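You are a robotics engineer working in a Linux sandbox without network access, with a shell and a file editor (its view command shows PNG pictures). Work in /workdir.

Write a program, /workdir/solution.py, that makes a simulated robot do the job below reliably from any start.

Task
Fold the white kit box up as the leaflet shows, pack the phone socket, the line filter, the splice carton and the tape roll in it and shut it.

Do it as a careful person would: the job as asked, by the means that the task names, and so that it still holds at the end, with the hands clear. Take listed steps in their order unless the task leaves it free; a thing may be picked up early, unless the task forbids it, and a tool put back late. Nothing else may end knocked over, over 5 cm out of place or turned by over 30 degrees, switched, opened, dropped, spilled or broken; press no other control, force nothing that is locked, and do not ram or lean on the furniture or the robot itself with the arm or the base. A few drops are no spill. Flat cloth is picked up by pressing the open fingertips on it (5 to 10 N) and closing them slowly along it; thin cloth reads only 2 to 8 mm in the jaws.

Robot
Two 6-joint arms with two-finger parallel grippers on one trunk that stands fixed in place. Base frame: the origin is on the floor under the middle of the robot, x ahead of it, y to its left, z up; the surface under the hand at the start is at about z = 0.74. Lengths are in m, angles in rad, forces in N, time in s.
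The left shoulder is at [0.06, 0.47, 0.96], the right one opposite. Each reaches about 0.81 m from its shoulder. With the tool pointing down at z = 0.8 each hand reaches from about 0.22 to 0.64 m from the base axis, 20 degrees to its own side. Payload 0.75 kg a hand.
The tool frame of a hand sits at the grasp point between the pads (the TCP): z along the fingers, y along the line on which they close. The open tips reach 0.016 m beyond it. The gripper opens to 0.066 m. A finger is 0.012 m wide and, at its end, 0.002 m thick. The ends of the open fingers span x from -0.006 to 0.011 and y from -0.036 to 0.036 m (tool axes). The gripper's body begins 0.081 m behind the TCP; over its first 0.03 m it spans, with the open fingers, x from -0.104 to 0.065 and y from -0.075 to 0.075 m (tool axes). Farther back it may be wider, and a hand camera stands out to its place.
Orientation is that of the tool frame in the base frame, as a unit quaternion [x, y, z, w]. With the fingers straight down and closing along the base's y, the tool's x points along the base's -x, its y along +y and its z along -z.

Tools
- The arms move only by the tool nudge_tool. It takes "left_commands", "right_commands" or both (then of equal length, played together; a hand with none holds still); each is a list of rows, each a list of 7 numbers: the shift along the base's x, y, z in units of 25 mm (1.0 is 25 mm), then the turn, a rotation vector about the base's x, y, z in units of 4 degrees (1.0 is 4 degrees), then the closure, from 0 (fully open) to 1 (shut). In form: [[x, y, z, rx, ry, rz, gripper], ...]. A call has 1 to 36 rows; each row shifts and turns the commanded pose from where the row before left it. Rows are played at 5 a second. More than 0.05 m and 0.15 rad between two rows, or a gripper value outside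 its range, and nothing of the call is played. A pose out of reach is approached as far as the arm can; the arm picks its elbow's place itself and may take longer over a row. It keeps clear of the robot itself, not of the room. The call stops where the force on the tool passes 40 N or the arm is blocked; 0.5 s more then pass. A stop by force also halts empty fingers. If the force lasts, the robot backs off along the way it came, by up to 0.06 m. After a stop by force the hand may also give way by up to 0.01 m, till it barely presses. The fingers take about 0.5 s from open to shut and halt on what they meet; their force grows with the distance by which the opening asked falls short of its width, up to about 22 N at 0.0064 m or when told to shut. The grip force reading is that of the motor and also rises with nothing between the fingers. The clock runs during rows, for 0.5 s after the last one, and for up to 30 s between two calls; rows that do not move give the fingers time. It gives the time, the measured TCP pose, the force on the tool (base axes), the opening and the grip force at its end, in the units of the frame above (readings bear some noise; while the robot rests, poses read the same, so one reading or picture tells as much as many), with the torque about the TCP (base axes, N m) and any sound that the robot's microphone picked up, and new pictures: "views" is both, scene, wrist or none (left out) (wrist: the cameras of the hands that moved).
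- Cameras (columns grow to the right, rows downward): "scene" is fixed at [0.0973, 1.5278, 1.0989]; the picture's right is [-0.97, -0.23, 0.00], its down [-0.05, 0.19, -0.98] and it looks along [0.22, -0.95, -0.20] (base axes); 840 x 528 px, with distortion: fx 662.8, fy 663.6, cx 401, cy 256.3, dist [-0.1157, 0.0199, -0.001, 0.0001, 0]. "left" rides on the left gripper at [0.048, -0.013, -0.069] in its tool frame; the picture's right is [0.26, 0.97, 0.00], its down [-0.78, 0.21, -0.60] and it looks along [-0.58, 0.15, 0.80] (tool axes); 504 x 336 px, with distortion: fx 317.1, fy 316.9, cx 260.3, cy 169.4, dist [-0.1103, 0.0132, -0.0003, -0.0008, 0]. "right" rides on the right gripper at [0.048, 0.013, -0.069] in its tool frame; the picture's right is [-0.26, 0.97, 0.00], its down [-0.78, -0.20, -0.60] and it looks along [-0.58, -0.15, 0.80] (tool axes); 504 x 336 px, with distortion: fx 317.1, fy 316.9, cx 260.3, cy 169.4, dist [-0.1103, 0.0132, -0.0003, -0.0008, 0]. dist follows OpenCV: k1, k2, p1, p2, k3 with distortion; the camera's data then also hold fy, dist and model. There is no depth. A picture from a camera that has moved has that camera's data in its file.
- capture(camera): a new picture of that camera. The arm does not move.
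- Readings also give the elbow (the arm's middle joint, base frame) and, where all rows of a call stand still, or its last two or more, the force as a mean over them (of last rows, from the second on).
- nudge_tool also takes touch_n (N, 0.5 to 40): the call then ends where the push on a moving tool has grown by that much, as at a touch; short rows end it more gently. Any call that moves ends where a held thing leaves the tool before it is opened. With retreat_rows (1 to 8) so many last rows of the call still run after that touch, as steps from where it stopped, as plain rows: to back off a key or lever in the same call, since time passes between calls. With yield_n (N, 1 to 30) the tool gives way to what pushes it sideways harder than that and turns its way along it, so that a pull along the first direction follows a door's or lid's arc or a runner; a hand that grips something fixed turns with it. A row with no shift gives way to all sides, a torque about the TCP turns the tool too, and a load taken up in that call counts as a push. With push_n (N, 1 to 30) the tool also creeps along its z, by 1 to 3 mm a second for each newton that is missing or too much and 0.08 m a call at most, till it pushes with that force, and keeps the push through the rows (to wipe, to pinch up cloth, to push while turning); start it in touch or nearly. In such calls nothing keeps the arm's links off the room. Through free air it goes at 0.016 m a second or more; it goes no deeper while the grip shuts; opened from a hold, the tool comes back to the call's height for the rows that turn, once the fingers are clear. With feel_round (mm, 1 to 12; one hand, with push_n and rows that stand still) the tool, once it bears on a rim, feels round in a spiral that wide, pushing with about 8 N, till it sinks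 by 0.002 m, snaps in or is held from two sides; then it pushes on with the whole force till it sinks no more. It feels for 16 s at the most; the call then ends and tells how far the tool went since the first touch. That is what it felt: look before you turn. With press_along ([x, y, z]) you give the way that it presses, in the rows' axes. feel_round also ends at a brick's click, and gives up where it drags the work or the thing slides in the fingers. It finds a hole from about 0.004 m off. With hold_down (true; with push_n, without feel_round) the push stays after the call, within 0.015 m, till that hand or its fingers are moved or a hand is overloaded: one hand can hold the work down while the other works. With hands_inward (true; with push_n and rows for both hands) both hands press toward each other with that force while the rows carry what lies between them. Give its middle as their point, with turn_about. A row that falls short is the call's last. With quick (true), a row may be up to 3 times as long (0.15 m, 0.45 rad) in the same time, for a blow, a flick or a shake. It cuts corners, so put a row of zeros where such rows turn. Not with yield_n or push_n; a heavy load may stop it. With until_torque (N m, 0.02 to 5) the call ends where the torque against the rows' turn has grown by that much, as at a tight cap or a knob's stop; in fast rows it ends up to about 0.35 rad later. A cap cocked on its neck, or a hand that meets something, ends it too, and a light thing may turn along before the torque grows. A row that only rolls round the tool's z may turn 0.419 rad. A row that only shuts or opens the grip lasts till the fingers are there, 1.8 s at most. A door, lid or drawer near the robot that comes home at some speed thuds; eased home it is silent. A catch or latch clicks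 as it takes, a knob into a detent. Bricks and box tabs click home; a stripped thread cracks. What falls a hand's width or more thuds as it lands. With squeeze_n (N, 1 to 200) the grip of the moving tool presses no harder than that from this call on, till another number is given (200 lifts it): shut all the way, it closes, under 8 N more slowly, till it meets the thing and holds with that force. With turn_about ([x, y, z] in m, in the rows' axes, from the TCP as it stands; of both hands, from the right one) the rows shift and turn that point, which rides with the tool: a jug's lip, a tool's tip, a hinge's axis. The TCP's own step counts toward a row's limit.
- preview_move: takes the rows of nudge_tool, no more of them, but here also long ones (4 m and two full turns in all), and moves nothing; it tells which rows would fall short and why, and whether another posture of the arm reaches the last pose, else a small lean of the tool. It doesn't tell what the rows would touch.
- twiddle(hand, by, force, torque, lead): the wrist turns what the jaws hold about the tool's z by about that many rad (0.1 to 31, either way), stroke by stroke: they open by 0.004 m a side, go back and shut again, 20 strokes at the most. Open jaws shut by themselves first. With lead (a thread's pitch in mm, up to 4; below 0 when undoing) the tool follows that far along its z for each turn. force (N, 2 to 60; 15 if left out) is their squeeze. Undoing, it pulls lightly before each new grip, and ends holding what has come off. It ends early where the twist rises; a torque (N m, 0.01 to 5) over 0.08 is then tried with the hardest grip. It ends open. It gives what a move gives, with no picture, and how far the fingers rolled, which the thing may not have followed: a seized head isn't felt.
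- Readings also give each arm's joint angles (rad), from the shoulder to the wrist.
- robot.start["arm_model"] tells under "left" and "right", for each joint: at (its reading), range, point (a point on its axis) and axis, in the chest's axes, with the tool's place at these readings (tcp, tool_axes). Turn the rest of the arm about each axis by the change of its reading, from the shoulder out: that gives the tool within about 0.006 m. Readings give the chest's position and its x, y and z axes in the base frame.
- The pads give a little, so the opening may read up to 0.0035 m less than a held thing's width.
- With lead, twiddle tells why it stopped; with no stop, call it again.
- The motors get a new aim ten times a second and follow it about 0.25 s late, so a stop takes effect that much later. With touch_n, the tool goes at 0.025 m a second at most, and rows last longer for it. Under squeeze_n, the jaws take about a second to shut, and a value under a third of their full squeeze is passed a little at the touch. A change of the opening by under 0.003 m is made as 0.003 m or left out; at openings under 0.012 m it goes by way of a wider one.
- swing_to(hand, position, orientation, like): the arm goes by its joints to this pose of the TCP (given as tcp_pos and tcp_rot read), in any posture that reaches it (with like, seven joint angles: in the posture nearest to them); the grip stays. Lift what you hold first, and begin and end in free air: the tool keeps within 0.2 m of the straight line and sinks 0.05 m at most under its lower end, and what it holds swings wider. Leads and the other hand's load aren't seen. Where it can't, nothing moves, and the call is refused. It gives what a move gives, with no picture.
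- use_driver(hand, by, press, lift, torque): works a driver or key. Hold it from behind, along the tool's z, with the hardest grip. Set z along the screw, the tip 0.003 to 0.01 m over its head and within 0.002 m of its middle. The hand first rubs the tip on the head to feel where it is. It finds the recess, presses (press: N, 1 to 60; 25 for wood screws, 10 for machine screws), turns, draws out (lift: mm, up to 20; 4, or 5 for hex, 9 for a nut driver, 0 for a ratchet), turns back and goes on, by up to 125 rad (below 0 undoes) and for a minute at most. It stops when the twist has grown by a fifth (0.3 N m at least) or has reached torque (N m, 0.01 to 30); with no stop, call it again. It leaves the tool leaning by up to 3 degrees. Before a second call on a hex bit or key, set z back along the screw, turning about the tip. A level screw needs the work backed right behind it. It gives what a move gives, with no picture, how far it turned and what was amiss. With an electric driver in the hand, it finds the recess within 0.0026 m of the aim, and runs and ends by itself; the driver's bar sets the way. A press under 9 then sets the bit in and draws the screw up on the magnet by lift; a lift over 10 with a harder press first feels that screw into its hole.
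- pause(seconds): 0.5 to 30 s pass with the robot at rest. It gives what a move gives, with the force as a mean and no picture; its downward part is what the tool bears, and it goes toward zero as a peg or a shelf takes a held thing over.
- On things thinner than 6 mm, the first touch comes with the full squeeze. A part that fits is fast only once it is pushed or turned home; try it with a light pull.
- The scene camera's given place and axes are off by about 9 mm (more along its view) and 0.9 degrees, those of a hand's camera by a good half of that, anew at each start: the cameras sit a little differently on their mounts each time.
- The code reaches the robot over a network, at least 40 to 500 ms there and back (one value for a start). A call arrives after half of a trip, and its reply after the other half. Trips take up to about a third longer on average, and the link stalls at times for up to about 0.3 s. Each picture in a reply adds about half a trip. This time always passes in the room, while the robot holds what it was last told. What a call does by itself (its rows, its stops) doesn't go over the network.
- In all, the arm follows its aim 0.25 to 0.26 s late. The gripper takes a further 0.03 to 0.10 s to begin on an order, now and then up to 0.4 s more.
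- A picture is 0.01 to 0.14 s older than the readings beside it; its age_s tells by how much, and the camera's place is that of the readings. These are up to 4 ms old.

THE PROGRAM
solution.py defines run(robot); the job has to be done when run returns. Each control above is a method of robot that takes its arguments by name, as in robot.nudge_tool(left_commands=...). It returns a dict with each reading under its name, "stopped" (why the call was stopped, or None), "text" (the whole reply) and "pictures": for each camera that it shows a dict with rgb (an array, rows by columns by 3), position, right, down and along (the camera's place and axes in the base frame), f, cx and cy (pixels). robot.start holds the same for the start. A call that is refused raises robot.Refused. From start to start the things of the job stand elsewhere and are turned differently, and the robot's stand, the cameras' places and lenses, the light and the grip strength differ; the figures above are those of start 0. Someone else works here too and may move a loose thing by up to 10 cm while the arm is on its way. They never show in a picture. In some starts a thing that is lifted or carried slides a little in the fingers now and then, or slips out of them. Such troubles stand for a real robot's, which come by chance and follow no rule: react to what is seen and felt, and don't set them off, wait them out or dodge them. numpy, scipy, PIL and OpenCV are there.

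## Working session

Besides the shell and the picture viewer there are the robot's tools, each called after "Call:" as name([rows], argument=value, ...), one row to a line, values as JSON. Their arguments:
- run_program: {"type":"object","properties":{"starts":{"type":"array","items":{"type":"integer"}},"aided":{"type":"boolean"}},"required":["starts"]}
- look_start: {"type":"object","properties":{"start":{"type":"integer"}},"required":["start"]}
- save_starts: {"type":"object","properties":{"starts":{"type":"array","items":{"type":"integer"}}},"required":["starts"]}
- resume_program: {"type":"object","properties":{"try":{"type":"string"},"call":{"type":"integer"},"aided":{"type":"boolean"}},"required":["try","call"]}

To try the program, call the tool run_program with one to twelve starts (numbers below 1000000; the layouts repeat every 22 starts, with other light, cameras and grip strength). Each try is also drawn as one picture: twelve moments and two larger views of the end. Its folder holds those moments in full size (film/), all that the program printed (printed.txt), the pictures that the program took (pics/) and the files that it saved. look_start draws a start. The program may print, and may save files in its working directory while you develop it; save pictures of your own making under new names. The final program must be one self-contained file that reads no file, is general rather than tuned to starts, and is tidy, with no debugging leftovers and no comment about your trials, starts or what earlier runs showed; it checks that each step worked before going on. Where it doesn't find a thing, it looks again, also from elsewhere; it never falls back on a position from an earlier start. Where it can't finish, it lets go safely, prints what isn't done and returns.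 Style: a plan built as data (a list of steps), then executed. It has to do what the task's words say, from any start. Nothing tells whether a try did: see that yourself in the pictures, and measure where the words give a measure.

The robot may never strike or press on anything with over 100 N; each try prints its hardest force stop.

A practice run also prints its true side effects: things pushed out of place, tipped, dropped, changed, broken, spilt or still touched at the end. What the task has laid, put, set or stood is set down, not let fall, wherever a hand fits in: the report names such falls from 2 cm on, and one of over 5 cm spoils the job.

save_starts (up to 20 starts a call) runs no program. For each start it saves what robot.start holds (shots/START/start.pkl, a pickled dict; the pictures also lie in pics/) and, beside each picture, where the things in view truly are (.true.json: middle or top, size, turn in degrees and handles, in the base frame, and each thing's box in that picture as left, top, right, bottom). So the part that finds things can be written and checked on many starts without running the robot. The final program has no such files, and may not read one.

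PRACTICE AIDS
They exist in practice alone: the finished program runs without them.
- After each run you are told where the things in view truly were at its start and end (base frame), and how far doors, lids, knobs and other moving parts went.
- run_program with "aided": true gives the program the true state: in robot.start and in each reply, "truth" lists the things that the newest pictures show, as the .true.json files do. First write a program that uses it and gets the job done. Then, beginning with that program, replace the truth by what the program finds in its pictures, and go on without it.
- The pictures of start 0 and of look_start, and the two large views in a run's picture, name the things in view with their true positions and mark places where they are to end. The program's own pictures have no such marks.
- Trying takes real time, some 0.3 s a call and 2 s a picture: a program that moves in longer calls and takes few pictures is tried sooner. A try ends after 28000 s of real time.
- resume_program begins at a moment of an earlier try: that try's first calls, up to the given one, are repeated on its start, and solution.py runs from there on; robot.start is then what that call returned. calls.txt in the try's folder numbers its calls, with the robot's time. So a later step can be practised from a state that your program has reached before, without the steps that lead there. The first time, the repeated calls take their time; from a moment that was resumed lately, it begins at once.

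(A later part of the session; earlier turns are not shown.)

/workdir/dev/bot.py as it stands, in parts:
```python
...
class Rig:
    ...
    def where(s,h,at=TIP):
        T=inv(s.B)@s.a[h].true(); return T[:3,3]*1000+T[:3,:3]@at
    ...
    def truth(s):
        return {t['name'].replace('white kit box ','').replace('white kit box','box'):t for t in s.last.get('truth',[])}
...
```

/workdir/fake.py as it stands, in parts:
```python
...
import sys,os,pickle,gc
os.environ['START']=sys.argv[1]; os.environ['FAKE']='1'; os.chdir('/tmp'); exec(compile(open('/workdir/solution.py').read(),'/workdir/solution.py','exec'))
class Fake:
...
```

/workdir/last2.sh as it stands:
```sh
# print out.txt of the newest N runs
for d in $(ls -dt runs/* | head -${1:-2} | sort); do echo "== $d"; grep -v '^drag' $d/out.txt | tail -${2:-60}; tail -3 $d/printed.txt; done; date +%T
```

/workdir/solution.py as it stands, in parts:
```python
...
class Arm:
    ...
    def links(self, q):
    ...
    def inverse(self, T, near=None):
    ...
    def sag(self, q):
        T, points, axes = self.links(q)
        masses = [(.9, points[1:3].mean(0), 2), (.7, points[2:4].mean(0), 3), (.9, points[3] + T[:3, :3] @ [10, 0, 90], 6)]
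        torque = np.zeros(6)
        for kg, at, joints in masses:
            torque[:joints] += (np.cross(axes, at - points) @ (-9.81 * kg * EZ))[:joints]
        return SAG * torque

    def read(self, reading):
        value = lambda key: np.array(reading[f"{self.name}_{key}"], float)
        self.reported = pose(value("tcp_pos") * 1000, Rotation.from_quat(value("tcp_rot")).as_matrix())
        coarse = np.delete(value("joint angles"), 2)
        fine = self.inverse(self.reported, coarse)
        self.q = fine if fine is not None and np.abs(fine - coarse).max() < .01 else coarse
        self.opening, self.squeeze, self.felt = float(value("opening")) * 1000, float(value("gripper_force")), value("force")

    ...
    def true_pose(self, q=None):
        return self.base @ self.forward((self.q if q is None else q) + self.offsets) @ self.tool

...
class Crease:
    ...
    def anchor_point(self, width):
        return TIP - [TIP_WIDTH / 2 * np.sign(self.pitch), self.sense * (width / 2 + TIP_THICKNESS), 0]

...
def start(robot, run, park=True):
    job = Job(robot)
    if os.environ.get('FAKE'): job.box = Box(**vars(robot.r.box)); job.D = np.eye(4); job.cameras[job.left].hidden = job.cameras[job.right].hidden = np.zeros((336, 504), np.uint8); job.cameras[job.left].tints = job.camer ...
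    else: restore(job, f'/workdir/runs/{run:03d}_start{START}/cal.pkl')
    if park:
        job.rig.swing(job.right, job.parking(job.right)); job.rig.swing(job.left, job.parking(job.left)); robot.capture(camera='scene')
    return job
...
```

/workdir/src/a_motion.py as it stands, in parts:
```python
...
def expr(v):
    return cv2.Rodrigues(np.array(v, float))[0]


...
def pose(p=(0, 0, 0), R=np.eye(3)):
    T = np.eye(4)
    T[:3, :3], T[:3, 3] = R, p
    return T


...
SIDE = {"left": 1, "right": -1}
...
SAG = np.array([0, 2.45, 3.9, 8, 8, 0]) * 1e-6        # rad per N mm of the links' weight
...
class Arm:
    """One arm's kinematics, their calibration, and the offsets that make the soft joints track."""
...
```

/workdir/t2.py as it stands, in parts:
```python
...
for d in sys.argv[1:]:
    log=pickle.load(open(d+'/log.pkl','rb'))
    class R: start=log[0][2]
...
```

Call:
run_program(starts=[14,4,9,6], aided=true)

```text
start 14: the program ran to its end; ended at 267 s after 122 calls; force stops 0; side effects: none; picture: runs/033_start14/film.png
truly, at the start (base frame, m): white kit box middle [0.421, 0.092, 0.741], turned 6.0 degrees; phone socket middle [0.322, -0.235, 0.752], turned -99.0 degrees; white kit box inside top [0.421, 0.093, 0.742], turned 6.0 degrees; line filter middle [0.441, -0.206, 0.751], turned -88.0 degrees; splice carton middle [0.549, -0.219, 0.752], turned -80.0 degrees; tape roll middle [0.652, -0.23, 0.749], turned -173.0 degrees; white kit box inner wall middle [0.44, -0.084, 0.741], turned to -0.0 degrees (shut 90.0, open 0.0); white kit box left side middle [0.304, 0.079, 0.741], turned to 0.0 degrees (shut 90.0, open 0.0); white kit box wall top middle [0.437, -0.057, 0.741], turned to -0.0 degrees (shut 90.0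, open 0.0); white kit box left front ear middle [0.318, -0.041, 0.741], turned to -0.0 degrees (shut 90.0, open 0.0); white kit box front wall middle [0.434, -0.028, 0.741], turned to -0.0 degrees (shut 90.0, open 0.0); white kit box left back ear middle [0.292, 0.199, 0.741], turned to 0.0 degrees (shut 90.0, open 0.0); white kit box back wall middle [0.408, 0.212, 0.741], turned to -0.0 degrees (shut 90.0, open 0.0); white kit box right front ear middle [0.55, -0.017, 0.741], turned to -0.0 degrees (shut 90.0, open 0.0); white kit box left lid wing middle [0.287, 0.32, 0.741], turned to 0.0 degrees (shut 90.0, open 0.0); white kit box right side middle [0.537, 0.104, 0.741], turned to 0.0 degrees (shut 90.0, open 0.0)
truly, at the end (base frame, m): white kit box middle [0.421, 0.082, 0.741], turned 10.0 degrees; phone socket middle [0.322, -0.235, 0.752], turned -99.0 degrees; white kit box inside top [0.42, 0.083, 0.742], turned 10.0 degrees; line filter middle [0.441, -0.206, 0.751], turned -88.0 degrees; splice carton middle [0.549, -0.219, 0.752], turned -80.0 degrees; tape roll middle [0.652, -0.23, 0.749], turned -173.0 degrees; white kit box lid flap middle [0.361, 0.425, 0.75], turned to 23.8 degrees (shut 90.0, open 0.0); white kit box lid middle [0.38, 0.316, 0.741], turned to 0.0 degrees (shut 90.0, open 0.0); white kit box right lid wing middle [0.486, 0.338, 0.741], turned to 0.2 degrees (shut 90.0, open 0.0); white kit box left lid wing middle [0.276, 0.302, 0.752], turned to 30.5 degrees (shut 90.0, open 0.0); white kit box back wall middle [0.4, 0.201, 0.741], turned to -0.0 degrees (shut 90.0, open 0.0); white kit box left back ear middle [0.287, 0.18, 0.75], turned to 0.1 degrees (shut 90.0, open 0.0); white kit box right side middle [0.535, 0.101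, 0.748], turned to 15.5 degrees (shut 90.0, open 0.0); white kit box left side middle [0.307, 0.062, 0.75], turned to 20.3 degrees (shut 90.0, open 0.0); white kit box left front ear middle [0.328, -0.058, 0.75], turned to -0.0 degrees (shut 90.0, open 0.0); white kit box inner wall middle [0.451, -0.093, 0.741], turned to -0.0 degrees (shut 90.0, open 0.0)
truly, parts that move: white kit box inner wall turns from 90 (shut) to 0 (open) degrees: -0 at the start, -0 to -0 on the way, -0 at the end; white kit box left side turns from 90 (shut) to 0 (open) degrees: 0 at the start, 0 to 54.4 on the way, 20.3 at the end; white kit box wall top turns from 90 (shut) to 0 (open) degrees: -0 at the start, -0.1 to -0 on the way, -0.1 at the end; white kit box left front ear turns from 90 (shut) to 0 (open) degrees: -0 at the start, -0 to -0 on the way, -0 at the end; white kit box front wall turns from 90 (shut) to 0 (open) degrees: -0 at the start, -0 to 0.5 on the way, 0.3 at the end; white kit box left back ear turns from 90 (shut) to 0 (open) degrees: 0 at the start, 0 to 0.1 on the way, 0.1 at the end; white kit box back wall turns from 90 (shut) to 0 (open) degrees: -0 at the start, -0.1 to 0.2 on the way, -0 at the end; white kit box right front ear turns from 90 (shut) to 0 (open) degrees: -0 at the start, -0 to 0.3 on the way, 0.2 at the end

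start 4: the program ran to its end; ended at 266 s after 110 calls; force stops 0; side effects: none; picture: runs/033_start4/film.png
truly, at the start (base frame, m): white kit box middle [0.393, 0.123, 0.741], turned 7.0 degrees; phone socket middle [0.303, -0.153, 0.752], turned -78.0 degrees; white kit box inside top [0.393, 0.124, 0.742], turned 7.0 degrees; line filter middle [0.388, -0.164, 0.751], turned 77.0 degrees; splice carton middle [0.464, -0.142, 0.752], turned -90.0 degrees; tape roll middle [0.576, -0.137, 0.749], turned -141.0 degrees; white kit box back wall middle [0.378, 0.243, 0.741], turned to -0.0 degrees (shut 90.0, open 0.0); white kit box right side middle [0.509, 0.138, 0.741], turned to 0.0 degrees (shut 90.0, open 0.0); white kit box left side middle [0.277, 0.108, 0.741], turned to 0.0 degrees (shut 90.0, open 0.0); white kit box right back ear middle [0.494, 0.257, 0.741], turned to 0.0 degrees (shut 90.0, open 0.0); white kit box left back ear middle [0.262, 0.228, 0.741], turned to 0.0 degrees (shut 90.0, open 0.0); white kit box front wall middle [0.408, 0.003, 0.741], turned to -0.0 degrees (shut 90.0, open 0.0); white kit box wall top middle [0.412, -0.025, 0.741], turned to -0.0 degrees (shut 90.0, open 0.0); white kit box right front ear middle [0.524, 0.017, 0.741], turned to -0.0 degrees (shut 90.0, open 0.0); white kit box left front ear middle [0.292, -0.012, 0.741], turned to -0.0 degrees (shut 90.0, open 0.0); white kit box lid middle [0.363, 0.359, 0.741], turned to 0.0 degrees (shut 90.0, open 0.0)
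truly, at the end (base frame, m): white kit box middle [0.393, 0.139, 0.741], turned 9.0 degrees; phone socket middle [0.303, -0.153, 0.752], turned -78.0 degrees; white kit box inside top [0.392, 0.14, 0.742], turned 9.0 degrees; line filter middle [0.388, -0.164, 0.751], turned 77.0 degrees; splice carton middle [0.464, -0.142, 0.752], turned -90.0 degrees; white kit box lid flap middle [0.339, 0.485, 0.745], turned to 10.8 degrees (shut 90.0, open 0.0); white kit box lid middle [0.356, 0.374, 0.741], turned to 0.0 degrees (shut 90.0, open 0.0); white kit box right lid wing middle [0.463, 0.394, 0.741], turned to 0.2 degrees (shut 90.0, open 0.0); white kit box left lid wing middle [0.248, 0.361, 0.741], turned to 0.3 degrees (shut 90.0, open 0.0); white kit box back wall middle [0.374, 0.258, 0.741], turned to -0.0 degrees (shut 90.0, open 0.0); white kit box right back ear middle [0.488, 0.275, 0.748], turned to 0.0 degrees (shut 90.0, open 0.0); white kit box left back ear middle [0.261, 0.24, 0.75], turned to 0.1 degrees (shut 90.0, open 0.0); white kit box right side middle [0.507, 0.157, 0.749], turned to 16.9 degrees (shut 90.0, open 0.0); white kit box left side middle [0.279, 0.121, 0.751], turned to 21.4 degrees (shut 90.0, open 0.0)
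truly, parts that move: white kit box back wall turns from 90 (shut) to 0 (open) degrees: -0 at the start, -0.1 to 0.2 on the way, -0 at the end; white kit box right side turns from 90 (shut) to 0 (open) degrees: 0 at the start, 0 to 49.1 on the way, 16.9 at the end; white kit box left side turns from 90 (shut) to 0 (open) degrees: 0 at the start, 0 to 50.7 on the way, 21.4 at the end; white kit box right back ear turns from 90 (shut) to 0 (open) degrees: 0 at the start, 0 to 0.1 on the way, 0 at the end; white kit box left back ear turns from 90 (shut) to 0 (open) degrees: 0 at the start, 0 to 0.1 on the way, 0.1 at the end; white kit box front wall turns from 90 (shut) to 0 (open) degrees: -0 at the start, -0 to 0.2 on the way, 0.1 at the end; white kit box wall top turns from 90 (shut) to 0 (open) degrees: -0 at the start, -0.1 to -0 on the way, -0.1 at the end; white kit box right front ear turns from 90 (shut) to 0 (open) degrees: -0 at the start, -0 to -0 on the way, 0 at the end

start 9: the program ran to its end; ended at 141 s after 43 calls; force stops 1, the hardest at 40 N; side effects: none; picture: runs/033_start9/film.png
truly, at the start (base frame, m): white kit box middle [0.454, 0.086, 0.741], turned 3.0 degrees; phone socket middle [0.317, -0.18, 0.752], turned 90.0 degrees; white kit box inside top [0.454, 0.088, 0.742], turned 3.0 degrees; line filter middle [0.4, -0.197, 0.751], turned -24.0 degrees; splice carton middle [0.52, -0.182, 0.752], turned -10.0 degrees; tape roll middle [0.672, -0.186, 0.749], turned -132.0 degrees; white kit box left side middle [0.338, 0.08, 0.741], turned to 0.0 degrees (shut 90.0, open 0.0); white kit box left back ear middle [0.331, 0.2, 0.741], turned to 0.0 degrees (shut 90.0, open 0.0); white kit box left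 front ear middle [0.345, -0.041, 0.741], turned to -0.0 degrees (shut 90.0, open 0.0); white kit box back wall middle [0.448, 0.207, 0.741], turned to -0.0 degrees (shut 90.0, open 0.0); white kit box inner wall middle [0.464, -0.09, 0.741], turned to -0.0 degrees (shut 90.0, open 0.0); white kit box front wall middle [0.461, -0.034, 0.741], turned to -0.0 degrees (shut 90.0, open 0.0); white kit box wall top middle [0.463, -0.062, 0.741], turned to -0.0 degrees (shut 90.0, open 0.0); white kit box left lid wing middle [0.333, 0.321, 0.741], turned to 0.0 degrees (shut 90.0, open 0.0); white kit box lid middle [0.441, 0.324, 0.741], turned to 0.0 degrees (shut 90.0, open 0.0); white kit box right side middle [0.571, 0.093, 0.741], turned to 0.0 degrees (shut 90.0, open 0.0)
truly, at the end (base frame, m): white kit box middle [0.463, 0.085, 0.741], turned 4.0 degrees; phone socket middle [0.317, -0.18, 0.752], turned 90.0 degrees; white kit box inside top [0.463, 0.086, 0.742], turned 4.0 degrees; line filter middle [0.4, -0.197, 0.751], turned -24.0 degrees; splice carton middle [0.52, -0.182, 0.752], turned -10.0 degrees; white kit box right side middle [0.58, 0.093, 0.741], turned to -0.0 degrees (shut 90.0, open 0.0); white kit box right front ear middle [0.588, -0.028, 0.741], turned to 0.0 degrees (shut 90.0, open 0.0); white kit box right back ear middle [0.572, 0.212, 0.741], turned to 0.0 degrees (shut 90.0, open 0.0); white kit box front wall middle [0.471, -0.035, 0.741], turned to 0.1 degrees (shut 90.0, open 0.0); white kit box back wall middle [0.455, 0.205, 0.741], turned to 0.0 degrees (shut 90.0, open 0.0); white kit box wall top middle [0.473, -0.064, 0.741], turned to -0.0 degrees (shut 90.0, open 0.0); kit box leaflet middle [0.822, 0.13, 0.873],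 turned -72.0 degrees; white kit box inner wall middle [0.475, -0.092, 0.741], turned to -0.0 degrees (shut 90.0, open 0.0); white kit box right lid wing middle [0.555, 0.333, 0.741], turned to -0.0 degrees (shut 90.0, open 0.0); white kit box left side middle [0.348, 0.077, 0.749], turned to 18.5 degrees (shut 90.0, open 0.0); white kit box left front ear middle [0.356, -0.044, 0.749], turned to -0.0 degrees (shut 90.0, open 0.0)
truly, parts that move: white kit box left side turns from 90 (shut) to 0 (open) degrees: 0 at the start, 0 to 46 on the way, 18.5 at the end; white kit box left back ear turns from 90 (shut) to 0 (open) degrees: 0 at the start, 0 to 0.1 on the way, 0.1 at the end; white kit box left front ear turns from 90 (shut) to 0 (open) degrees: -0 at the start, -0 to -0 on the way, -0 at the end; white kit box back wall turns from 90 (shut) to 0 (open) degrees: -0 at the start, -0 to 0.2 on the way, 0 at the end; white kit box inner wall turns from 90 (shut) to 0 (open) degrees: -0 at the start, -0 to -0 on the way, -0 at the end; white kit box front wall turns from 90 (shut) to 0 (open) degrees: -0 at the start, -0 to 0.2 on the way, 0.1 at the end; white kit box wall top turns from 90 (shut) to 0 (open) degrees: -0 at the start, -0 to -0 on the way, -0 at the end; white kit box left lid wing turns from 90 (shut) to 0 (open) degrees: 0 at the start, 0 to 0 on the way, 0 at the end

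start 6: the program ran to its end; ended at 268 s after 123 calls; force stops 0; side effects: none; picture: runs/033_start6/film.png
truly, at the start (base frame, m): white kit box middle [0.453, 0.129, 0.741], turned 18.0 degrees; phone socket middle [0.299, -0.13, 0.752], turned 124.0 degrees; white kit box inside top [0.452, 0.13, 0.742], turned 18.0 degrees; line filter middle [0.373, -0.137, 0.751], turned -89.0 degrees; splice carton middle [0.46, -0.155, 0.752], turned 2.0 degrees; tape roll middle [0.632, -0.13, 0.749], turned 70.0 degrees; white kit box left side middle [0.341, 0.092, 0.741], turned to 0.0 degrees (shut 90.0, open 0.0); white kit box left back ear middle [0.304, 0.206, 0.741], turned to 0.0 degrees (shut 90.0, open 0.0); white kit box left front ear middle [0.38, -0.023, 0.741], turned to -0.0 degrees (shut 90.0, open 0.0); white kit box back wall middle [0.415, 0.243, 0.741], turned to -0.0 degrees (shut 90.0, open 0.0); white kit box front wall middle [0.49, 0.014, 0.741], turned to -0.0 degrees (shut 90.0, open 0.0); white kit box wall top middle [0.499, -0.013, 0.741], turned to -0.0 degrees (shut 90.0, open 0.0); white kit box left lid wing middle [0.274, 0.324, 0.741], turned to 0.0 degrees (shut 90.0, open 0.0); white kit box inner wall middle [0.508, -0.039, 0.741], turned to -0.0 degrees (shut 90.0, open 0.0); white kit box right side middle [0.564, 0.166, 0.741], turned to 0.0 degrees (shut 90.0, open 0.0); white kit box lid middle [0.378, 0.354, 0.741], turned to 0.0 degrees (shut 90.0, open 0.0)
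truly, at the end (base frame, m): white kit box middle [0.463, 0.134, 0.741], turned 21.0 degrees; phone socket middle [0.299, -0.13, 0.752], turned 124.0 degrees; white kit box inside top [0.463, 0.135, 0.742], turned 21.0 degrees; line filter middle [0.373, -0.137, 0.751], turned -89.0 degrees; splice carton middle [0.46, -0.155, 0.752], turned 2.0 degrees; tape roll middle [0.632, -0.13, 0.749], turned 70.0 degrees; white kit box lid flap middle [0.338, 0.459, 0.751], turned to 27.1 degrees (shut 90.0, open 0.0); white kit box lid middle [0.378, 0.356, 0.741], turned to 0.0 degrees (shut 90.0, open 0.0); white kit box right lid wing middle [0.477, 0.399, 0.744], turned to 7.1 degrees (shut 90.0, open 0.0); white kit box left lid wing middle [0.275, 0.321, 0.741], turned to 0.5 degrees (shut 90.0, open 0.0); white kit box back wall middle [0.42, 0.247, 0.741], turned to -0.0 degrees (shut 90.0, open 0.0); white kit box left back ear middle [0.312, 0.205, 0.749], turned to 0.1 degrees (shut 90.0, open 0.0); white kit box right side middle [0.572, 0.176, 0.742], turned to 3.1 degrees (shut 90.0, open 0.0); white kit box left side middle [0.355, 0.093, 0.749], turned to 18.2 degrees (shut 90.0, open 0.0)
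truly, parts that move: white kit box left side turns from 90 (shut) to 0 (open) degrees: 0 at the start, 0 to 46.2 on the way, 18.2 at the end; white kit box left back ear turns from 90 (shut) to 0 (open) degrees: 0 at the start, 0 to 0.1 on the way, 0.1 at the end; white kit box left front ear turns from 90 (shut) to 0 (open) degrees: -0 at the start, -0 to -0 on the way, -0 at the end; white kit box back wall turns from 90 (shut) to 0 (open) degrees: -0 at the start, -0.1 to 0.2 on the way, -0 at the end; white kit box front wall turns from 90 (shut) to 0 (open) degrees: -0 at the start, -0 to 0.1 on the way, 0 at the end; white kit box wall top turns from 90 (shut) to 0 (open) degrees: -0 at the start, -0 to -0 on the way, -0 at the end; white kit box left lid wing turns from 90 (shut) to 0 (open) degrees: 0 at the start, 0 to 0.5 on the way, 0.5 at the end; white kit box inner wall turns from 90 (shut) to 0 (open) degrees: -0 at the start, -0 to -0 on the way, -0 at the end
```

```bash
cd /workdir && sh last2.sh 4 70 | sed 's/ c[0-9]* t[0-9]* l//'
```

```text
== runs/033_start14
left 14 [4.0, 2.0, 2.0, 5.0, 5.0, 4.0, 3.0, 3.0, 5.0, 4.0, 3.0, 1.0, 3.0, 3.0]
right 8 [1.0, 2.0, 1.0, 2.0, 2.0, 5.0, 1.0, 2.0]
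# left side 0 -1 -12 16
  close d10.3 w62.1 g5 F17 | -1.0,0.3,0.1 LS0
  roll 13.0 e-2.0 d8.8 w59.8 g7 F19 | -1.0,0.3,0.1 LS18
   ! 35 stopped in row 9 (left hand): the held thing left the tool; the commanded pose is now the measured one
  roll 45.0 e-8.4 d4.7 w48.3 g0 F5 | 4.7,-0.0,1.2 LS16
  back 1 d14.2 w65.7 g0 F10 | 5.8,-0.4,1.6 LS12
  close d9.0 w60.2 g4 F16 | -1.2,0.7,-0.2 LS13
  roll 45 e-6.4 d6.9 w49.3 g3 F21 | 6.5,-2.2,1.8 LS54
  back 14 d9.3 w65.9 g0 F11 | 7.6,0.8,1.4 LS20
# right side 1 1 -20 16
  close d2.5 w56.0 g4 F15 | 1.0,0.2,0.1 RS0
  roll 4.5 e-3.5 d5.0 w52.5 g7 F18 | -4.2,1.8,1.0 RS6
  roll 13.0 e-0.2 d7.1 w52.2 g6 F18 | -6.2,2.9,1.1 RS14
  roll 23.0 e-6.7 d7.5 w45.3 g0 F15 | -7.1,3.6,1.1 RS3
  back 1 d9.2 w65.6 g0 F15 | -5.6,2.1,1.2 RS3
  close d4.7 w57.3 g3 F20 | 0.0,0.0,-0.0 RS3
  roll 4.5 e-4.9 d5.4 w52.4 g7 F17 | -4.5,1.7,1.1 RS8
  roll 13.0 e-2.3 d8.0 w49.9 g9 F14 | -9.6,4.3,1.4 RS16
  roll 23.0 e-1.5 d7.7 w48.0 g3 F15 | -11.1,4.7,1.7 RS26
  roll 45.0 e1.3 d5.9 w48.0 g4 F25 | -8.7,1.9,1.7 RS47
  back 23 d8.0 w65.7 g0 F12 | -8.9,2.0,1.5 RS15
# left lid wing 2 -1 0 11
  close d18.5 w63.9 g4 F15 | -0.1,0.0,0.1 LW0
  roll 4.5 e-0.3 d18.6 w63.5 g7 F22 | -0.1,0.0,0.1 LW8
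  roll 13.0 e-0.3 d18.9 w62.7 g4 F20 | -0.1,0.0,0.1 LW20
  roll 23.0 e-0.6 d19.0 w60.7 g3 F24 | -0.1,0.0,0.1 LW35
  roll 45.0 e-1.7 d17.6 w53.7 g4 F30 | -0.0,0.0,0.0 LW63
   ! 80 stopped in row 5 (left hand): the held thing left the tool; the commanded pose is now the measured one
  back 29 d20.8 w64.6 g0 F8 | 2.6,-0.8,-1.3 LW31
# right lid wing 0 1 12 15
  close d13.6 w60.4 g6 F17 | 1.1,0.6,-0.3 RW0
  roll 13.0 e-6.5 d13.3 w53.4 g0 F7 | 1.3,0.5,-0.3 RW0
  back 1 d10.0 w66.0 g0 F10 | 1.1,0.6,-0.3 RW0
  close d15.8 w62.4 g5 F19 | 1.2,0.4,-0.1 RW0
  roll 13.0 e-7.2 d15.1 w54.7 g0 F8 | 1.7,0.5,-0.2 RW0
  back 1 d13.6 w65.6 g0 F9 | 1.7,0.9,0.1 RW0
# lid flap 1 1 0 13
  close d8.2 w55.8 g2 F17 | -0.0,0.0,0.0 FL0
  roll 4.5 e-6.4 d5.3 w49.4 g9 F18 | -0.3,-0.2,-0.1 FL7
  back 1 d14.3 w65.6 g0 F7 | -1.2,-6.1,-0.1 FL1
  close d6.3 w55.4 g3 F20 | 0.0,0.2,-0.0 FL1
  roll 4.5 e-4.7 d4.5 w50.7 g8 F20 | 0.7,1.9,-0.1 FL9
  roll 13.0 e-0.2 d4.8 w50.2 g7 F21 | 0.7,1.9,-0.1 FL18
  roll 23.0 e0.0 d4.5 w49.5 g4 F22 | 0.7,1.9,-0.1 FL30
  roll 45.0 e-0.4 d3.6 w46.4 g6 F26 | 0.7,1.9,-0.1 FL53
   ! 120 stopped in row 5 (left hand): the held thing left the tool; the commanded pose is now the measured one
  back 26 d14.7 w66.0 g0 F9 | -4.9,-8.5,-0.4 FL24
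real 367 sim 266.8
== runs/033_start4
left 14 [7.0, 4.0, 2.0, 3.0, 2.0, 6.0, 2.0, 4.0, 6.0, 3.0, 10.0, 2.0, 3.0, 3.0]
right 7 [2.0, 2.0, 2.0, 2.0, 2.0, 2.0, 1.0]
# left side 2 -1 0 15
  close d8.4 w60.4 g7 F18 | -0.0,-0.0,-0.0 LS0
  roll 4.5 e-0.3 d8.4 w60.1 g7 F20 | -0.0,-0.0,-0.0 LS7
  roll 13.0 e-0.2 d8.5 w59.7 g5 F20 | -0.0,-0.0,-0.0 LS17
  roll 23.0 e-6.4 d8.2 w52.8 g0 F19 | -0.4,-0.3,0.0 LS5
  back 1 d7.8 w66.0 g0 F9 | -5.0,0.3,-0.5 LS4
  close d9.6 w61.4 g4 F19 | -0.5,-0.4,-0.2 LS4
  roll 45 e-5.7 d6.9 w52.1 g6 F21 | 3.8,-2.1,0.5 LS51
   ! 46 stopped in row 5 (left hand): the held thing left the tool; the commanded pose is now the measured one
  back 26 d12.6 w66.0 g0 F10 | 7.6,-1.4,0.6 LS21
# right side 0 1 0 16
  close d6.7 w60.1 g10 F15 | 1.8,-0.3,0.4 RS0
  roll 13.0 e-0.2 d8.3 w59.7 g5 F14 | 0.3,0.3,0.7 RS16
  roll 45.0 e-7.8 d6.6 w49.5 g0 F21 | 1.9,0.6,0.9 RS4
  back 1 d4.7 w66.0 g0 F13 | 3.4,-0.5,1.0 RS4
  close d8.3 w62.0 g7 F20 | 1.6,-0.2,0.1 RS4
  roll 13.0 e-0.5 d9.8 w61.1 g4 F13 | 0.9,0.4,0.4 RS21
  roll 45.0 e-8.2 d2.3 w49.5 g2 F16 | -3.0,1.6,0.4 RS49
  back 5 d7.0 w66.0 g0 F13 | -5.0,1.6,0.1 RS17
# left lid wing 1 -1 12 11
   ! 70 left hand out of reach, approached as far as the arm can: row 4 (row 4: the arm would meet the robot's body; short by 0.006 m and 0.0 rad)
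a move was stopped: out of reach
# right lid wing 2 1 12 14
  close d17.0 w62.7 g6 F18 | 0.1,-0.0,-0.1 RW1
  roll 4.5 e0.1 d17.3 w62.7 g6 F12 | 0.1,-0.0,-0.1 RW9
  roll 13.0 e-8.7 d16.7 w53.5 g0 F9 | 1.1,0.1,0.3 RW0
  back 1 d17.1 w66.0 g0 F7 | 0.2,0.6,0.1 RW0
  close d16.3 w62.0 g6 F17 | 0.9,-0.1,0.2 RW1
  roll 4.5 e-0.3 d17.3 w61.7 g5 F10 | 0.1,0.2,0.3 RW8
  roll 13.0 e-8.4 d16.5 w52.8 g0 F9 | 0.9,0.3,0.5 RW0
  back 1 d15.2 w66.0 g0 F8 | 0.0,1.3,0.5 RW0
# lid flap 0 1 0 11
  close d12.7 w61.1 g3 F25 | 0.2,1.2,-0.0 FL0
  roll 13.0 e-7.1 d10.6 w53.5 g0 F16 | 0.6,2.9,-0.1 FL0
  back 1 d13.4 w66.0 g0 F7 | 0.7,3.4,0.1 FL0
  close d10.0 w58.4 g4 F25 | -0.0,0.0,0.0 FL0
  roll 13.0 e-5.2 d7.4 w52.8 g4 F22 | 0.1,1.6,-0.1 FL18
  roll 45.0 e-7.3 d7.1 w40.9 g0 F18 | 0.2,1.5,-0.1 FL16
  back 2 d14.7 w66.0 g0 F7 | 0.6,10.8,-0.2 FL9
real 336 sim 265.5
== runs/033_start6
left 14 [8.0, 3.0, 4.0, 3.0, 2.0, 2.0, 5.0, 4.0, 4.0, 3.0, 3.0, 4.0, 1.0, 4.0]
right 7 [2.0, 2.0, 3.0, 2.0, 2.0, 3.0, 3.0]
# left side 1 -1 -12 16
  close d-2.6 w51.7 g3 F21 | -3.3,-0.7,-0.3 LS0
  roll 4.5 e-2.3 d-3.4 w50.6 g5 F23 | -3.3,-0.9,-0.4 LS6
  roll 13.0 e0.0 d-3.0 w50.6 g5 F25 | -3.0,-1.1,-0.4 LS15
  roll 23.0 e-0.1 d-2.7 w50.4 g4 F26 | -2.6,-1.2,-0.3 LS25
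  roll 45.0 e-0.5 d-0.5 w49.7 g3 F28 | -0.6,-3.7,0.3 LS46
   ! 39 stopped in row 5 (left hand): the held thing left the tool; the commanded pose is now the measured one
  back 20 d10.6 w66.0 g0 F11 | 7.5,-0.8,0.8 LS18
# right side 2 1 -12 16
  close d9.8 w62.8 g5 F15 | 1.0,-0.0,0.1 RS0
  roll 4.5 e-0.2 d10.8 w62.6 g4 F14 | -0.4,2.1,0.1 RS6
  roll 13.0 e-6.9 d11.4 w55.4 g0 F12 | -1.1,3.5,0.4 RS0
  back 1 d7.5 w65.8 g0 F15 | 1.3,1.2,0.4 RS0
  close d9.5 w62.3 g5 F20 | 0.8,0.1,-0.0 RS0
  roll 4.5 e-0.2 d10.6 w62.1 g6 F15 | -0.3,1.1,0.4 RS6
  roll 13.0 e-0.2 d11.2 w61.6 g4 F15 | -1.0,1.3,0.4 RS17
  roll 23.0 e-9.3 d11.0 w51.7 g0 F9 | -0.5,2.2,0.6 RS3
  back 1 d8.1 w66.0 g0 F12 | 1.7,-0.2,0.7 RS3
# left lid wing 0 -1 0 12
  close d11.4 w57.7 g7 F12 | -0.6,0.1,0.2 LW0
  roll 13.0 e-6.2 d10.7 w51.1 g0 F15 | -0.7,-0.3,0.3 LW0
  back 1 d14.2 w66.0 g0 F8 | -1.3,-0.3,0.2 LW0
  close d10.7 w58.4 g4 F17 | -0.7,-0.2,0.1 LW0
  roll 13.0 e-8.1 d9.9 w49.9 g0 F14 | -0.7,-0.3,0.3 LW0
  back 1 d14.2 w66.0 g0 F8 | -0.9,1.9,0.1 LW0
# right lid wing 1 1 12 15
  close d12.2 w62.1 g5 F20 | 1.5,0.6,-0.5 RW0
  roll 4.5 e-2.9 d11.8 w59.1 g6 F13 | 1.9,0.7,-0.3 RW8
  roll 13.0 e-5.7 d13.3 w52.9 g0 F8 | 1.6,1.3,0.0 RW2
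  roll 23.0 e-8.0 d12.7 w43.7 g0 F10 | 2.0,1.6,-0.1 RW2
  back 1 d15.7 w65.8 g0 F9 | 1.8,1.5,0.0 RW2
  close d13.2 w60.3 g6 F18 | 1.2,0.1,-0.4 RW2
  roll 4.5 e-0.4 d13.3 w59.8 g5 F11 | 1.2,0.1,-0.4 RW11
  roll 13.0 e-1.3 d13.2 w58.0 g4 F11 | 0.9,0.5,-0.2 RW21
  roll 23.0 e-6.5 d13.3 w50.4 g0 F6 | 1.1,0.7,-0.0 RW8
  back 3 d13.7 w66.0 g0 F8 | 2.9,1.8,-0.9 RW7
# lid flap 2 1 0 12
  close d17.2 w63.3 g6 F15 | 0.1,1.3,0.1 FL0
  roll 4.5 e-0.2 d17.4 w63.0 g6 F10 | 0.1,1.3,0.1 FL8
  roll 13.0 e-6.5 d16.4 w55.9 g0 F10 | -0.4,2.3,0.1 FL2
  back 1 d18.8 w65.5 g0 F8 | -2.0,3.7,0.8 FL2
  close d16.0 w61.2 g6 F11 | 0.1,1.0,-0.0 FL2
  roll 4.5 e-0.4 d15.7 w60.7 g5 F13 | 0.1,1.0,-0.0 FL10
  roll 13.0 e-0.4 d15.6 w59.8 g7 F12 | 0.1,1.0,-0.0 FL21
  roll 23.0 e-2.0 d13.7 w56.6 g3 F17 | 0.1,1.0,-0.0 FL34
  roll 45.0 e-2.0 d10.4 w49.9 g2 F26 | 0.1,0.8,-0.0 FL59
   ! 121 stopped in row 5 (left hand): the held thing left the tool; the commanded pose is now the measured one
  back 29 d18.1 w66.0 g0 F8 | 0.4,-6.8,0.7 FL27
real 359 sim 268.4
== runs/033_start9
left 13 [2.0, 3.0, 3.0, 1.0, 1.0, 3.0, 2.0, 2.0, 1.0, 3.0, 3.0, 2.0, 2.0]
right 6 [3.0, 2.0, 2.0, 2.0, 2.0, 3.0]
# left side 1 1 20 16
  close d-0.8 w54.1 g8 F24 | -3.5,-0.9,-0.4 LS0
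  roll 4.5 e-0.7 d-1.0 w53.4 g6 F27 | -3.4,-1.5,-0.5 LS7
  roll 13.0 e-0.4 d-0.7 w53.0 g6 F28 | -3.1,-1.5,-0.4 LS16
  roll 23.0 e-0.2 d0.6 w52.7 g4 F30 | -1.9,-2.9,-0.7 LS26
  roll 45.0 e-3.2 d0.3 w49.0 g2 F22 | 1.3,-5.0,-0.1 LS46
   ! 38 stopped in row 5 (left hand): the held thing left the tool; the commanded pose is now the measured one
  back 20 d12.8 w66.0 g0 F11 | 8.5,-1.8,0.5 LS18
# right side 2 1 -20 16
   ! 43 stopped in row 2 (left hand): the force on the tool passed its limit at 40 N (the readings are from after the stop); the commanded pose is now the mea
a move was stopped: stopped in row 2 (left hand): the force on the tool passed its limit at 40 N (the readings are from after the stop); the commanded pose is now the measured one
ed:

Traceback (most recent call last):
  File "solution.py", line 940, in run
    try: main(L)
         ~~~~^^^
  File "solution.py", line 954, in main
    except Trouble as e: say(e); c.move(pose(EZ*70)@job.left.true_pose())
                                 ~~~~~~^^^^^^^^^^^^^^^^^^^^^^^^^^^^^^^^^^
  File "solution.py", line 791, in move
    return self.rig.move(self.arm, *vias, **options)
           ~~~~~~~~~~~~~^^^^^^^^^^^^^^^^^^^^^^^^^^^^
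  File "solution.py", line 292, in move
    return self.play({arm: arm.path(vias, step, spin)}, **options)
                           ~~~~~~~~^^^^^^^^^^^^^^^^^^
  File "solution.py", line 223, in path
    q1 = self.solve(pose(a + (b - a) * (t + dt) - R @ TIP, R), q)
  File "solution.py", line 179, in solve
    raise Trouble(f"the {self.name} hand does not reach {np.round(T[:3, 3])}")
<run_path>.Trouble: the left hand does not reach [599.  84. 852.]

real 168 sim 140.4
10:11:30
```

```bash
cd /workdir && cat > rp.py <<'E'
# replay a run's log through the current solution.py (must be the same code): exec'd by analysis scripts
import sys,pickle,os
def replay(d,hook,src='/workdir/solution.py'):
    log=pickle.load(open(d+'/log.pkl','rb')); os.environ['START']=d.split('start')[1]; os.chdir('/tmp'); G={}; exec(compile(open(src).read(),src,'exec'),G)
    class R:
        start=log[0][2]; Refused=type('Refused',(Exception,),{}); i=0
        def __getattr__(s,n):
            def f(**k):
                s.i+=1; assert log[s.i][0]==n,(s.i,n,log[s.i][0]); return dict(log[s.i][2])
            return f
    hook(G); G['run'](R()); os.chdir('/workdir')
E
cat > an20.py <<'E'
from rp import *
import numpy as np
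np.set_printoptions(suppress=True,linewidth=200)
def hook(G):
    def sh(s,tag):
        a=s.arm; T=a.true_pose(); c=G['carry']; q=a.inverse(a.command,a.q); _,pts,ax=a.links(a.q); tau=np.cross(ax,c(T,G['TIP'])-pts)@(-G['EZ'])
        an=c(T,s.anchor_point(a.opening)); roll=np.degrees(np.arcsin(s.sense*T[2,1])); th=s.job.rig.robot.truth[s.name]['now']
        if 'back' not in tag: print(f'{s.name[:10]:10} {tag[:16]:16} th{th:3.0f} roll{roll:5.1f} z{an[2]-741.6:5.1f}',np.round(a.felt).astype(int),'err',np.round((q+a.sag(a.q)-a.q)*1e3).astype(int),'drift',np.round(a.drift,1),'lever',np.round(tau).astype(int))
    G['Crease'].sh=sh
replay('/workdir/'+sys.argv[1],hook)
E
python3 an20.py runs/033_start14 | tail -22;  python3 an20.py runs/033_start6 | tail -25
```

```text
right side roll 23.0 e-6.7  th  3 roll 21.6 z -0.9 [ 7 -5 12] err [ 6 44 35  2 15 15] drift [ 1. -1.  1. -1. -1.  1.] lever [  0 591 335   7  96  -1]
right side close            th  3 roll -2.0 z  0.2 [10 -4 16] err [ 9 63 36 -9 29 24] drift [ 1.  1.  1.  1. -1. -1.] lever [  0 593 310 -53  30   1]
right side roll 4.5 e-4.9   th  8 roll  3.0 z -0.4 [12 -6  9] err [ 12  33  42 -16   8  12] drift [ 1. -1.  1. -1. -1.  1.] lever [  0 590 315 -37  46   0]
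right side roll 13.0 e-2.3  th 16 roll 11.2 z -0.5 [10 -5  9] err [ 14  39  35 -10  11  15] drift [ 1. -1.  1. -1. -1.  1.] lever [  0 586 323 -15  72   0]
right side roll 23.0 e-1.5  th 26 roll 21.7 z -0.1 [10 -6  9] err [12 45 29  2 27  5] drift [ 1. -1.  1. -1. -1.  1.] lever [  0 583 331  10  96  -1]
right side roll 45.0 e1.3   th 47 roll 43.7 z  0.1 [-4  5 25] err [ 19  71  31   1 -11  18] drift [ 1.  1.  1. -1.  1.  1.] lever [  0 578 330  47 -92   0]
left lid w close            th  0 roll -1.7 z -0.3 [ 0 -3 15] err [-11  57  16  -7  -6  20] drift [-1.   1.   1.  -0.4  1.  -1. ] lever [  0 258 119   3   1   0]
left lid w roll 4.5 e-0.3   th  8 roll  4.0 z -0.4 [-9  2 20] err [-16  56   0   4 -15   7] drift [-1.  1. -1.  1.  1. -1.] lever [  0 259 114  -3 -15   0]
left lid w roll 13.0 e-0.3  th 20 roll 12.2 z -0.3 [-8  2 18] err [-17  58  -3   0 -18  11] drift [-1.  1. -1.  1.  1. -1.] lever [  0 259 103 -12 -42   1]
left lid w roll 23.0 e-0.6  th 35 roll 22.5 z -0.7 [-6 -1 23] err [-13  56  -1  -7 -35  18] drift [-1.  1. -1.  1.  1. -1.] lever [  0 258  83 -22 -78   2]
left lid w roll 45.0 e-1.7  th 63 roll 44.5 z -1.6 [-9  3 29] err [-10  57 -10 -16 -49  12] drift [-1.  1. -1.  1.  1. -1.] lever [   0  258   31  -39 -146    5]
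right lid  close            th  0 roll -1.4 z -0.3 [ 4  0 16] err [ 8 36 24  8 -3  5] drift [ 1.  1.  1. -1. -1.  1.] lever [  0 432 195  30 -35   0]
right lid  roll 13.0 e-6.5  th  0 roll 12.5 z -0.5 [ 4 -2  6] err [ 4 10 19  1 -2 14] drift [ 1. -1.  1. -1. -1.  1.] lever [  0 425 211  44 -15  -1]
right lid  close            th  0 roll -1.5 z -0.3 [ 0  1 18] err [ 5 43 22  7 -4  4] drift [ 1.  1.  1. -1. -1.  1.] lever [  0 434 195  30 -35   0]
right lid  roll 13.0 e-7.2  th  0 roll 12.8 z -0.6 [ 4 -2  7] err [ 1 16 16  6  2  7] drift [ 1. -1.  1. -1. -1.  1.] lever [  0 427 212  45 -14  -1]
lid flap   close            th  0 roll -2.2 z  0.4 [ 4  4 16] err [  6  33  19  37  -6 -26] drift [ 1.   1.   1.   0.8 -0.2  1. ] lever [  0 308 144  -4  -3   0]
lid flap   roll 4.5 e-6.4   th  7 roll  4.6 z -0.2 [-6  4 17] err [  7  26   7  23 -13 -24] drift [ 1.  1. -1. -1.  1.  1.] lever [  0 308 141   8 -15   0]
lid flap   close            th  1 roll -2.0 z  0.1 [ 3  6 19] err [  7  30  25  44 -10 -34] drift [ 1.   1.   1.   0.8 -0.1  1. ] lever [  0 311 146  -3  -3   0]
lid flap   roll 4.5 e-4.7   th  9 roll  4.5 z -0.5 [-7  5 18] err [ 11  25   8  23 -10 -21] drift [ 1.  1. -1. -1.  1.  1.] lever [  0 311 143   8 -14   0]
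lid flap   roll 13.0 e-0.2  th 18 roll 12.9 z -0.5 [-8  7 18] err [ 19  26   8  19 -21  -9] drift [ 1.  1. -1. -1.  1.  1.] lever [  0 309 134  23 -38   1]
lid flap   roll 23.0 e0.0   th 30 roll 22.9 z -0.6 [-7  8 20] err [ 19  27   5  25 -29 -14] drift [ 1.  1. -1. -1.  1.  1.] lever [  0 304 115  39 -72   3]
lid flap   roll 45.0 e-0.4  th 53 roll 44.6 z -1.6 [-9 10 23] err [ 24  24   4  23 -49  -2] drift [ 1.  1. -1. -1.  1.  1.] lever [   0  293   62   62 -140    7]
right side roll 13.0 e-6.9  th  0 roll 12.0 z -0.7 [ 7 -5  8] err [-2 32 30 -9  5 10] drift [ 1. -1.  1. -1. -1.  1.] lever [  0 584 320   7  64   3]
right side close            th  0 roll -1.3 z -0.9 [12 -5 15] err [  4  57  38 -11  11   6] drift [ 1.   1.   1.   0.  -1.   0.1] lever [  0 588 306 -31  28   2]
right side roll 4.5 e-0.2   th  6 roll  3.5 z -0.8 [12 -6  7] err [  6  28  44 -18  -1   5] drift [ 1. -1.  1. -1. -1.  1.] lever [  0 587 312 -16  42   3]
right side roll 13.0 e-0.2  th 17 roll 12.1 z -0.9 [11 -6  9] err [  5  32  37 -13  12   5] drift [ 1. -1.  1. -1. -1.  1.] lever [  0 585 321   7  65   3]
right side roll 23.0 e-9.3  th  3 roll 22.1 z -0.8 [ 3 -2  8] err [ -3  33  33 -10   9  18] drift [ 1. -1.  1. -1. -1.  1.] lever [  0 579 325  34  73   2]
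left lid w close            th  0 roll -1.7 z -0.4 [-2 -2 12] err [-10  53  15  -9 -19   8] drift [-1.   1.   1.  -0.3  0.9 -1. ] lever [  0 257 122   3   7   0]
left lid w roll 13.0 e-6.2  th  0 roll 12.6 z -0.3 [-5  4 14] err [ -7  49  -2   3 -20  -8] drift [-1.  1. -1.  1.  1. -1.] lever [  0 258 107 -14 -37  -1]
left lid w close            th  0 roll -1.8 z -0.3 [ 2 -6 15] err [-19  56  17 -15 -14  -6] drift [-1.   1.   1.  -0.3  0.8 -1. ] lever [  0 258 123   2   8   0]
left lid w roll 13.0 e-8.1  th  0 roll 12.8 z -0.5 [-6  1 13] err [ -8  48   4  -7 -22   0] drift [-1.  1. -1.  1.  1. -1.] lever [  0 259 107 -15 -38  -1]
right lid  close            th  0 roll -1.5 z -0.5 [ 4  0 20] err [ 3 62 30 -4 -5 15] drift [ 0.9  1.   1.  -1.  -1.   1. ] lever [  0 417 190  23 -27  -2]
right lid  roll 4.5 e-2.9   th  8 roll  4.6 z -0.3 [10 -2  9] err [  2  37  26 -17  -6  26] drift [ 1. -1.  1. -1. -1.  1.] lever [  0 415 198  30 -13  -1]
right lid  roll 13.0 e-5.7  th  2 roll 12.6 z -0.4 [5 0 7] err [  0  37  22 -16  -6  26] drift [ 1. -1.  1. -1. -1.  1.] lever [  0 408 204  39  -6  -1]
right lid  roll 23.0 e-8.0  th  2 roll 22.3 z -0.4 [ 8 -2  7] err [  2  34  23 -19  -9  33] drift [ 1. -1.  1. -1. -1.  1.] lever [  0 399 204  48 -21  -2]
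right lid  close            th  2 roll -1.6 z -0.3 [ 1  1 18] err [ 1 59 24 -6 -6 16] drift [ 0.9  1.   1.  -1.  -1.   1. ] lever [  0 416 188  24 -27  -2]
right lid  roll 4.5 e-0.4   th 11 roll  4.9 z -0.4 [ 9 -2  6] err [  2  35  18 -12   1  22] drift [ 1. -1.  1. -1. -1.  1.] lever [  0 414 198  31 -13  -1]
right lid  roll 13.0 e-1.3  th 21 roll 13.0 z -0.3 [10  0  6] err [  3  31  23 -11  -3  22] drift [ 1. -1.  1. -1. -1.  1.] lever [  0 410 206  40  -5  -1]
right lid  roll 23.0 e-6.5  th  8 roll 22.5 z -0.2 [5 0 4] err [  4  33  15 -11   0  32] drift [ 1. -1.  1. -1. -1.  1.] lever [  0 401 208  48 -19  -2]
lid flap   close            th  0 roll -1.5 z -0.2 [ 7  3 13] err [-15  53  20  40 -10 -45] drift [ 1.   1.   1.   0.8 -0.   1. ] lever [  0 294 141  -5   3   0]
lid flap   roll 4.5 e-0.2   th  8 roll  4.1 z -0.0 [-3  2 10] err [-16  52   4  27 -14 -43] drift [ 1.  1. -1. -1.  1.  1.] lever [  0 294 139   4  -5   0]
lid flap   roll 13.0 e-6.5  th  2 roll 12.2 z -0.2 [-1  2 10] err [-16  48   8  17 -21 -24] drift [ 1.  1. -1. -1.  1.  1.] lever [  0 293 130  17 -27  -1]
lid flap   close            th  2 roll -1.4 z -0.3 [ 4  0 11] err [-20  52  18  44 -12 -58] drift [1.  1.  1.  0.5 0.  1. ] lever [  0 286 136  -5   3   0]
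lid flap   roll 4.5 e-0.4   th 10 roll  4.0 z -0.4 [-4  2 12] err [-17  49   3  22 -16 -38] drift [ 1.  1. -1. -1.  1.  1.] lever [  0 286 134   3  -5   0]
lid flap   roll 13.0 e-0.4  th 21 roll 12.4 z -0.3 [-1  2 12] err [-13  48   7  18 -27 -26] drift [ 1.  1. -1. -1.  1.  1.] lever [  0 285 125  16 -28  -1]
lid flap   roll 23.0 e-2.0  th 34 roll 21.9 z -0.5 [-5  4 16] err [ -3  50   5  14 -32 -15] drift [ 1.  1. -1. -1.  1.  1.] lever [  0 281 107  30 -61  -3]
lid flap   roll 45.0 e-2.0  th 59 roll 43.9 z -0.7 [-6  7 24] err [  7  52   0  22 -54  -3] drift [ 1.  1. -1. -1.  1.  1.] lever [   0  272   52   51 -131   -7]
```

```bash
cd /workdir && cat > an21.py <<'E'
import sys,pickle,os,glob
exec(open('src/a_motion.py').read()); np.set_printoptions(suppress=True,linewidth=200)
def grav(a,q): return a.sag(q)/np.where(SAG>0,SAG,1)/1000
rows=[]
for d in sorted(glob.glob('runs/03[23]_*')):
    log=pickle.load(open(d+'/log.pkl','rb'))
    for h in SIDE:
        a=Arm(h,log[0][2]); C=None; prev=a.q
        for n,k,r in log[1:]:
            if h+'_tcp_pos' not in r: continue
            if n=='swing_to' and k['hand']==h: C=pose(np.array(k['position'])*1000,Rotation.from_quat(k['orientation']).as_matrix())
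            elif h+'_commands' in k and C is not None:
                if r['stopped'] or 'out of reach' in r['text']: C=None; continue
                a.read(r); qs=[]
                for w in k[h+'_commands']: w=np.array(w); C=pose(C[:3,3]+w[:3]*25,expr(np.radians(w[3:6]*4))@C[:3,:3]); qs.append(a.inverse(C,a.q))
                T,pts,ax=a.links(a.q); tau=-(np.cross(ax,T[:3,3]-pts)@a.felt/1000+ax@r[h+'_ft_torque'])
                rows.append((d,h,qs[-1]-a.q,tau,grav(a,a.q),a.q-prev,T[2,3]>800 and 'views' in k,a.q))
            a.read(r); prev=a.q
for j in range(6):
    for h in SIDE:
        R=[r for r in rows if r[1]==h]; X=np.array([[r[3][j],r[4][j],1] for r in R]); y=np.array([r[2][j] for r in R])*1e3
        c=np.linalg.lstsq(X,y,rcond=None)[0]; print(j,h,'err=',np.round(c,2),'res',np.round((X@c-y).std(),2),len(y))
print('free-air torque * sign(dq), and load')
for d in sorted(glob.glob('runs/033_*')):
    R=[r for r in rows if r[0]==d and r[1]=='left' and r[6]]
    for j in range(6):
        S=[r for r in R if abs(r[5][j])>.1]; t=np.array([r[3][j] for r in S]); s=np.sign([r[5][j] for r in S]); g=np.array([r[4][j] for r in S])
        if j in(1,2) or d.endswith('14'): print(d[-7:],j,' '.join(f'{a:+.0f}:{b:.2f}@{c:.1f}' for a,b,c in sorted(zip(s,t,g),key=lambda x:(x[0],x[2]))))
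E
python3 an21.py
```

```text
0 left err= [ 3.25  0.   -1.97] res 5.73 157
0 right err= [ 0.52  0.   -0.66] res 4.57 74
1 left err= [  4.06   1.5  -22.32] res 8.29 157
1 right err= [ -1.35   0.84 -24.48] res 11.15 74
2 left err= [ 3.02 -2.51  0.94] res 6.69 157
2 right err= [ 3.05 -3.48  1.74] res 8.59 74
3 left err= [ 6.78 -8.34  1.43] res 5.55 157
3 right err= [  1.55 -13.91  -0.16] res 4.98 74
4 left err= [ 1.22 -3.49 -0.07] res 7.24 157
4 right err= [ -0.98 -10.51   0.7 ] res 5.78 74
5 left err= [39.57  0.   -2.21] res 5.62 157
5 right err= [54.64  0.    0.62] res 5.17 74
free-air torque * sign(dq), and load
start14 0 -1:-0.29@0.0 -1:0.42@0.0 -1:0.39@0.0 -1:0.32@0.0 -1:0.22@0.0 -1:-0.09@0.0 +1:-0.56@0.0 +1:-0.60@0.0 +1:1.08@0.0 +1:1.14@0.0 +1:1.30@0.0 +1:0.81@0.0
start14 1 -1:0.12@2.8 -1:-0.10@3.4 -1:-0.35@5.0 -1:-0.29@5.3 +1:-0.14@5.8 +1:-0.96@6.6 +1:-0.33@7.4 +1:-0.31@7.6 +1:0.02@7.9 +1:-1.46@8.3 +1:-0.38@8.4 +1:-1.90@8.9
start14 2 -1:-2.23@3.1 -1:-2.34@3.2 -1:-3.72@3.3 -1:-2.23@3.3 -1:-2.27@3.4 -1:-3.88@3.8 -1:-3.27@3.8 -1:-2.88@4.0 +1:2.05@2.0 +1:2.31@3.1 +1:2.29@3.3 +1:2.50@3.3
start14 3 -1:0.18@-0.3 -1:0.00@-0.2 -1:-0.33@0.3 -1:-0.29@0.3 -1:-0.72@0.6 -1:-0.51@0.6 +1:-0.47@-0.3 +1:-0.30@-0.3 +1:-0.41@-0.2 +1:-0.00@0.1 +1:0.06@0.1
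start14 4 -1:1.24@-0.4 -1:-2.37@-0.2 -1:1.74@-0.1 -1:1.12@-0.0 -1:0.66@-0.0 -1:-3.13@0.1 -1:-1.78@0.4 +1:-1.15@-0.4 +1:-1.59@-0.4 +1:-2.69@-0.4 +1:-1.13@-0.2 +1:-1.76@0.3
start14 5 -1:-0.04@0.0 -1:-0.09@0.0 -1:0.06@-0.0 -1:-0.13@-0.0 -1:-0.09@0.0 -1:-0.03@-0.0 -1:-0.09@0.0 -1:-0.07@-0.0 -1:-0.11@-0.0 -1:-0.05@-0.0 -1:-0.07@-0.0 +1:0.13@0.0
_start4 1 -1:0.19@3.0 -1:-0.40@3.7 -1:-0.27@4.2 -1:0.30@4.6 -1:-0.18@4.9 -1:-0.34@6.2 +1:-0.03@6.2 +1:-0.11@6.6 +1:0.35@7.6 +1:-1.41@8.5 +1:-1.20@8.7 +1:0.75@8.9
_start4 2 -1:-1.78@3.0 -1:-0.76@3.4 -1:-2.96@3.4 -1:0.27@3.7 -1:-3.46@3.7 -1:-2.01@3.9 +1:2.40@2.6 +1:1.75@2.9 +1:2.47@3.2 +1:2.33@3.3 +1:2.10@3.5 +1:1.72@3.6
_start6 1 -1:0.19@2.6 -1:0.07@2.8 -1:-0.11@4.9 -1:0.15@5.2 -1:-1.12@5.6 -1:-0.42@5.6 +1:-0.30@3.4 +1:-0.59@7.4 +1:-1.34@7.8 +1:-0.67@8.1 +1:-1.47@9.1
_start6 2 -1:-3.03@3.4 -1:-2.74@3.5 -1:-2.35@3.8 -1:-3.59@3.8 -1:-3.89@3.8 +1:1.65@2.8 +1:2.35@3.0 +1:2.17@3.2 +1:2.04@3.3 +1:2.66@3.4 +1:1.64@4.0
_start9 1 -1:0.26@2.6 -1:0.50@3.6 -1:0.05@4.2 -1:-0.82@5.8 -1:-0.06@6.1 +1:-0.43@6.2 +1:-0.58@6.6 +1:-0.76@7.0 +1:-0.70@8.2 +1:-0.80@8.6 +1:-1.90@8.8 +1:-1.90@9.1
_start9 2 -1:-3.39@2.9 -1:-2.75@3.2 -1:-4.16@3.5 -1:-2.90@3.5 -1:-3.27@3.5 -1:-3.37@3.7 -1:-4.37@3.9 +1:2.61@2.2 +1:1.82@3.2 +1:2.51@3.3 +1:2.88@3.4
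```

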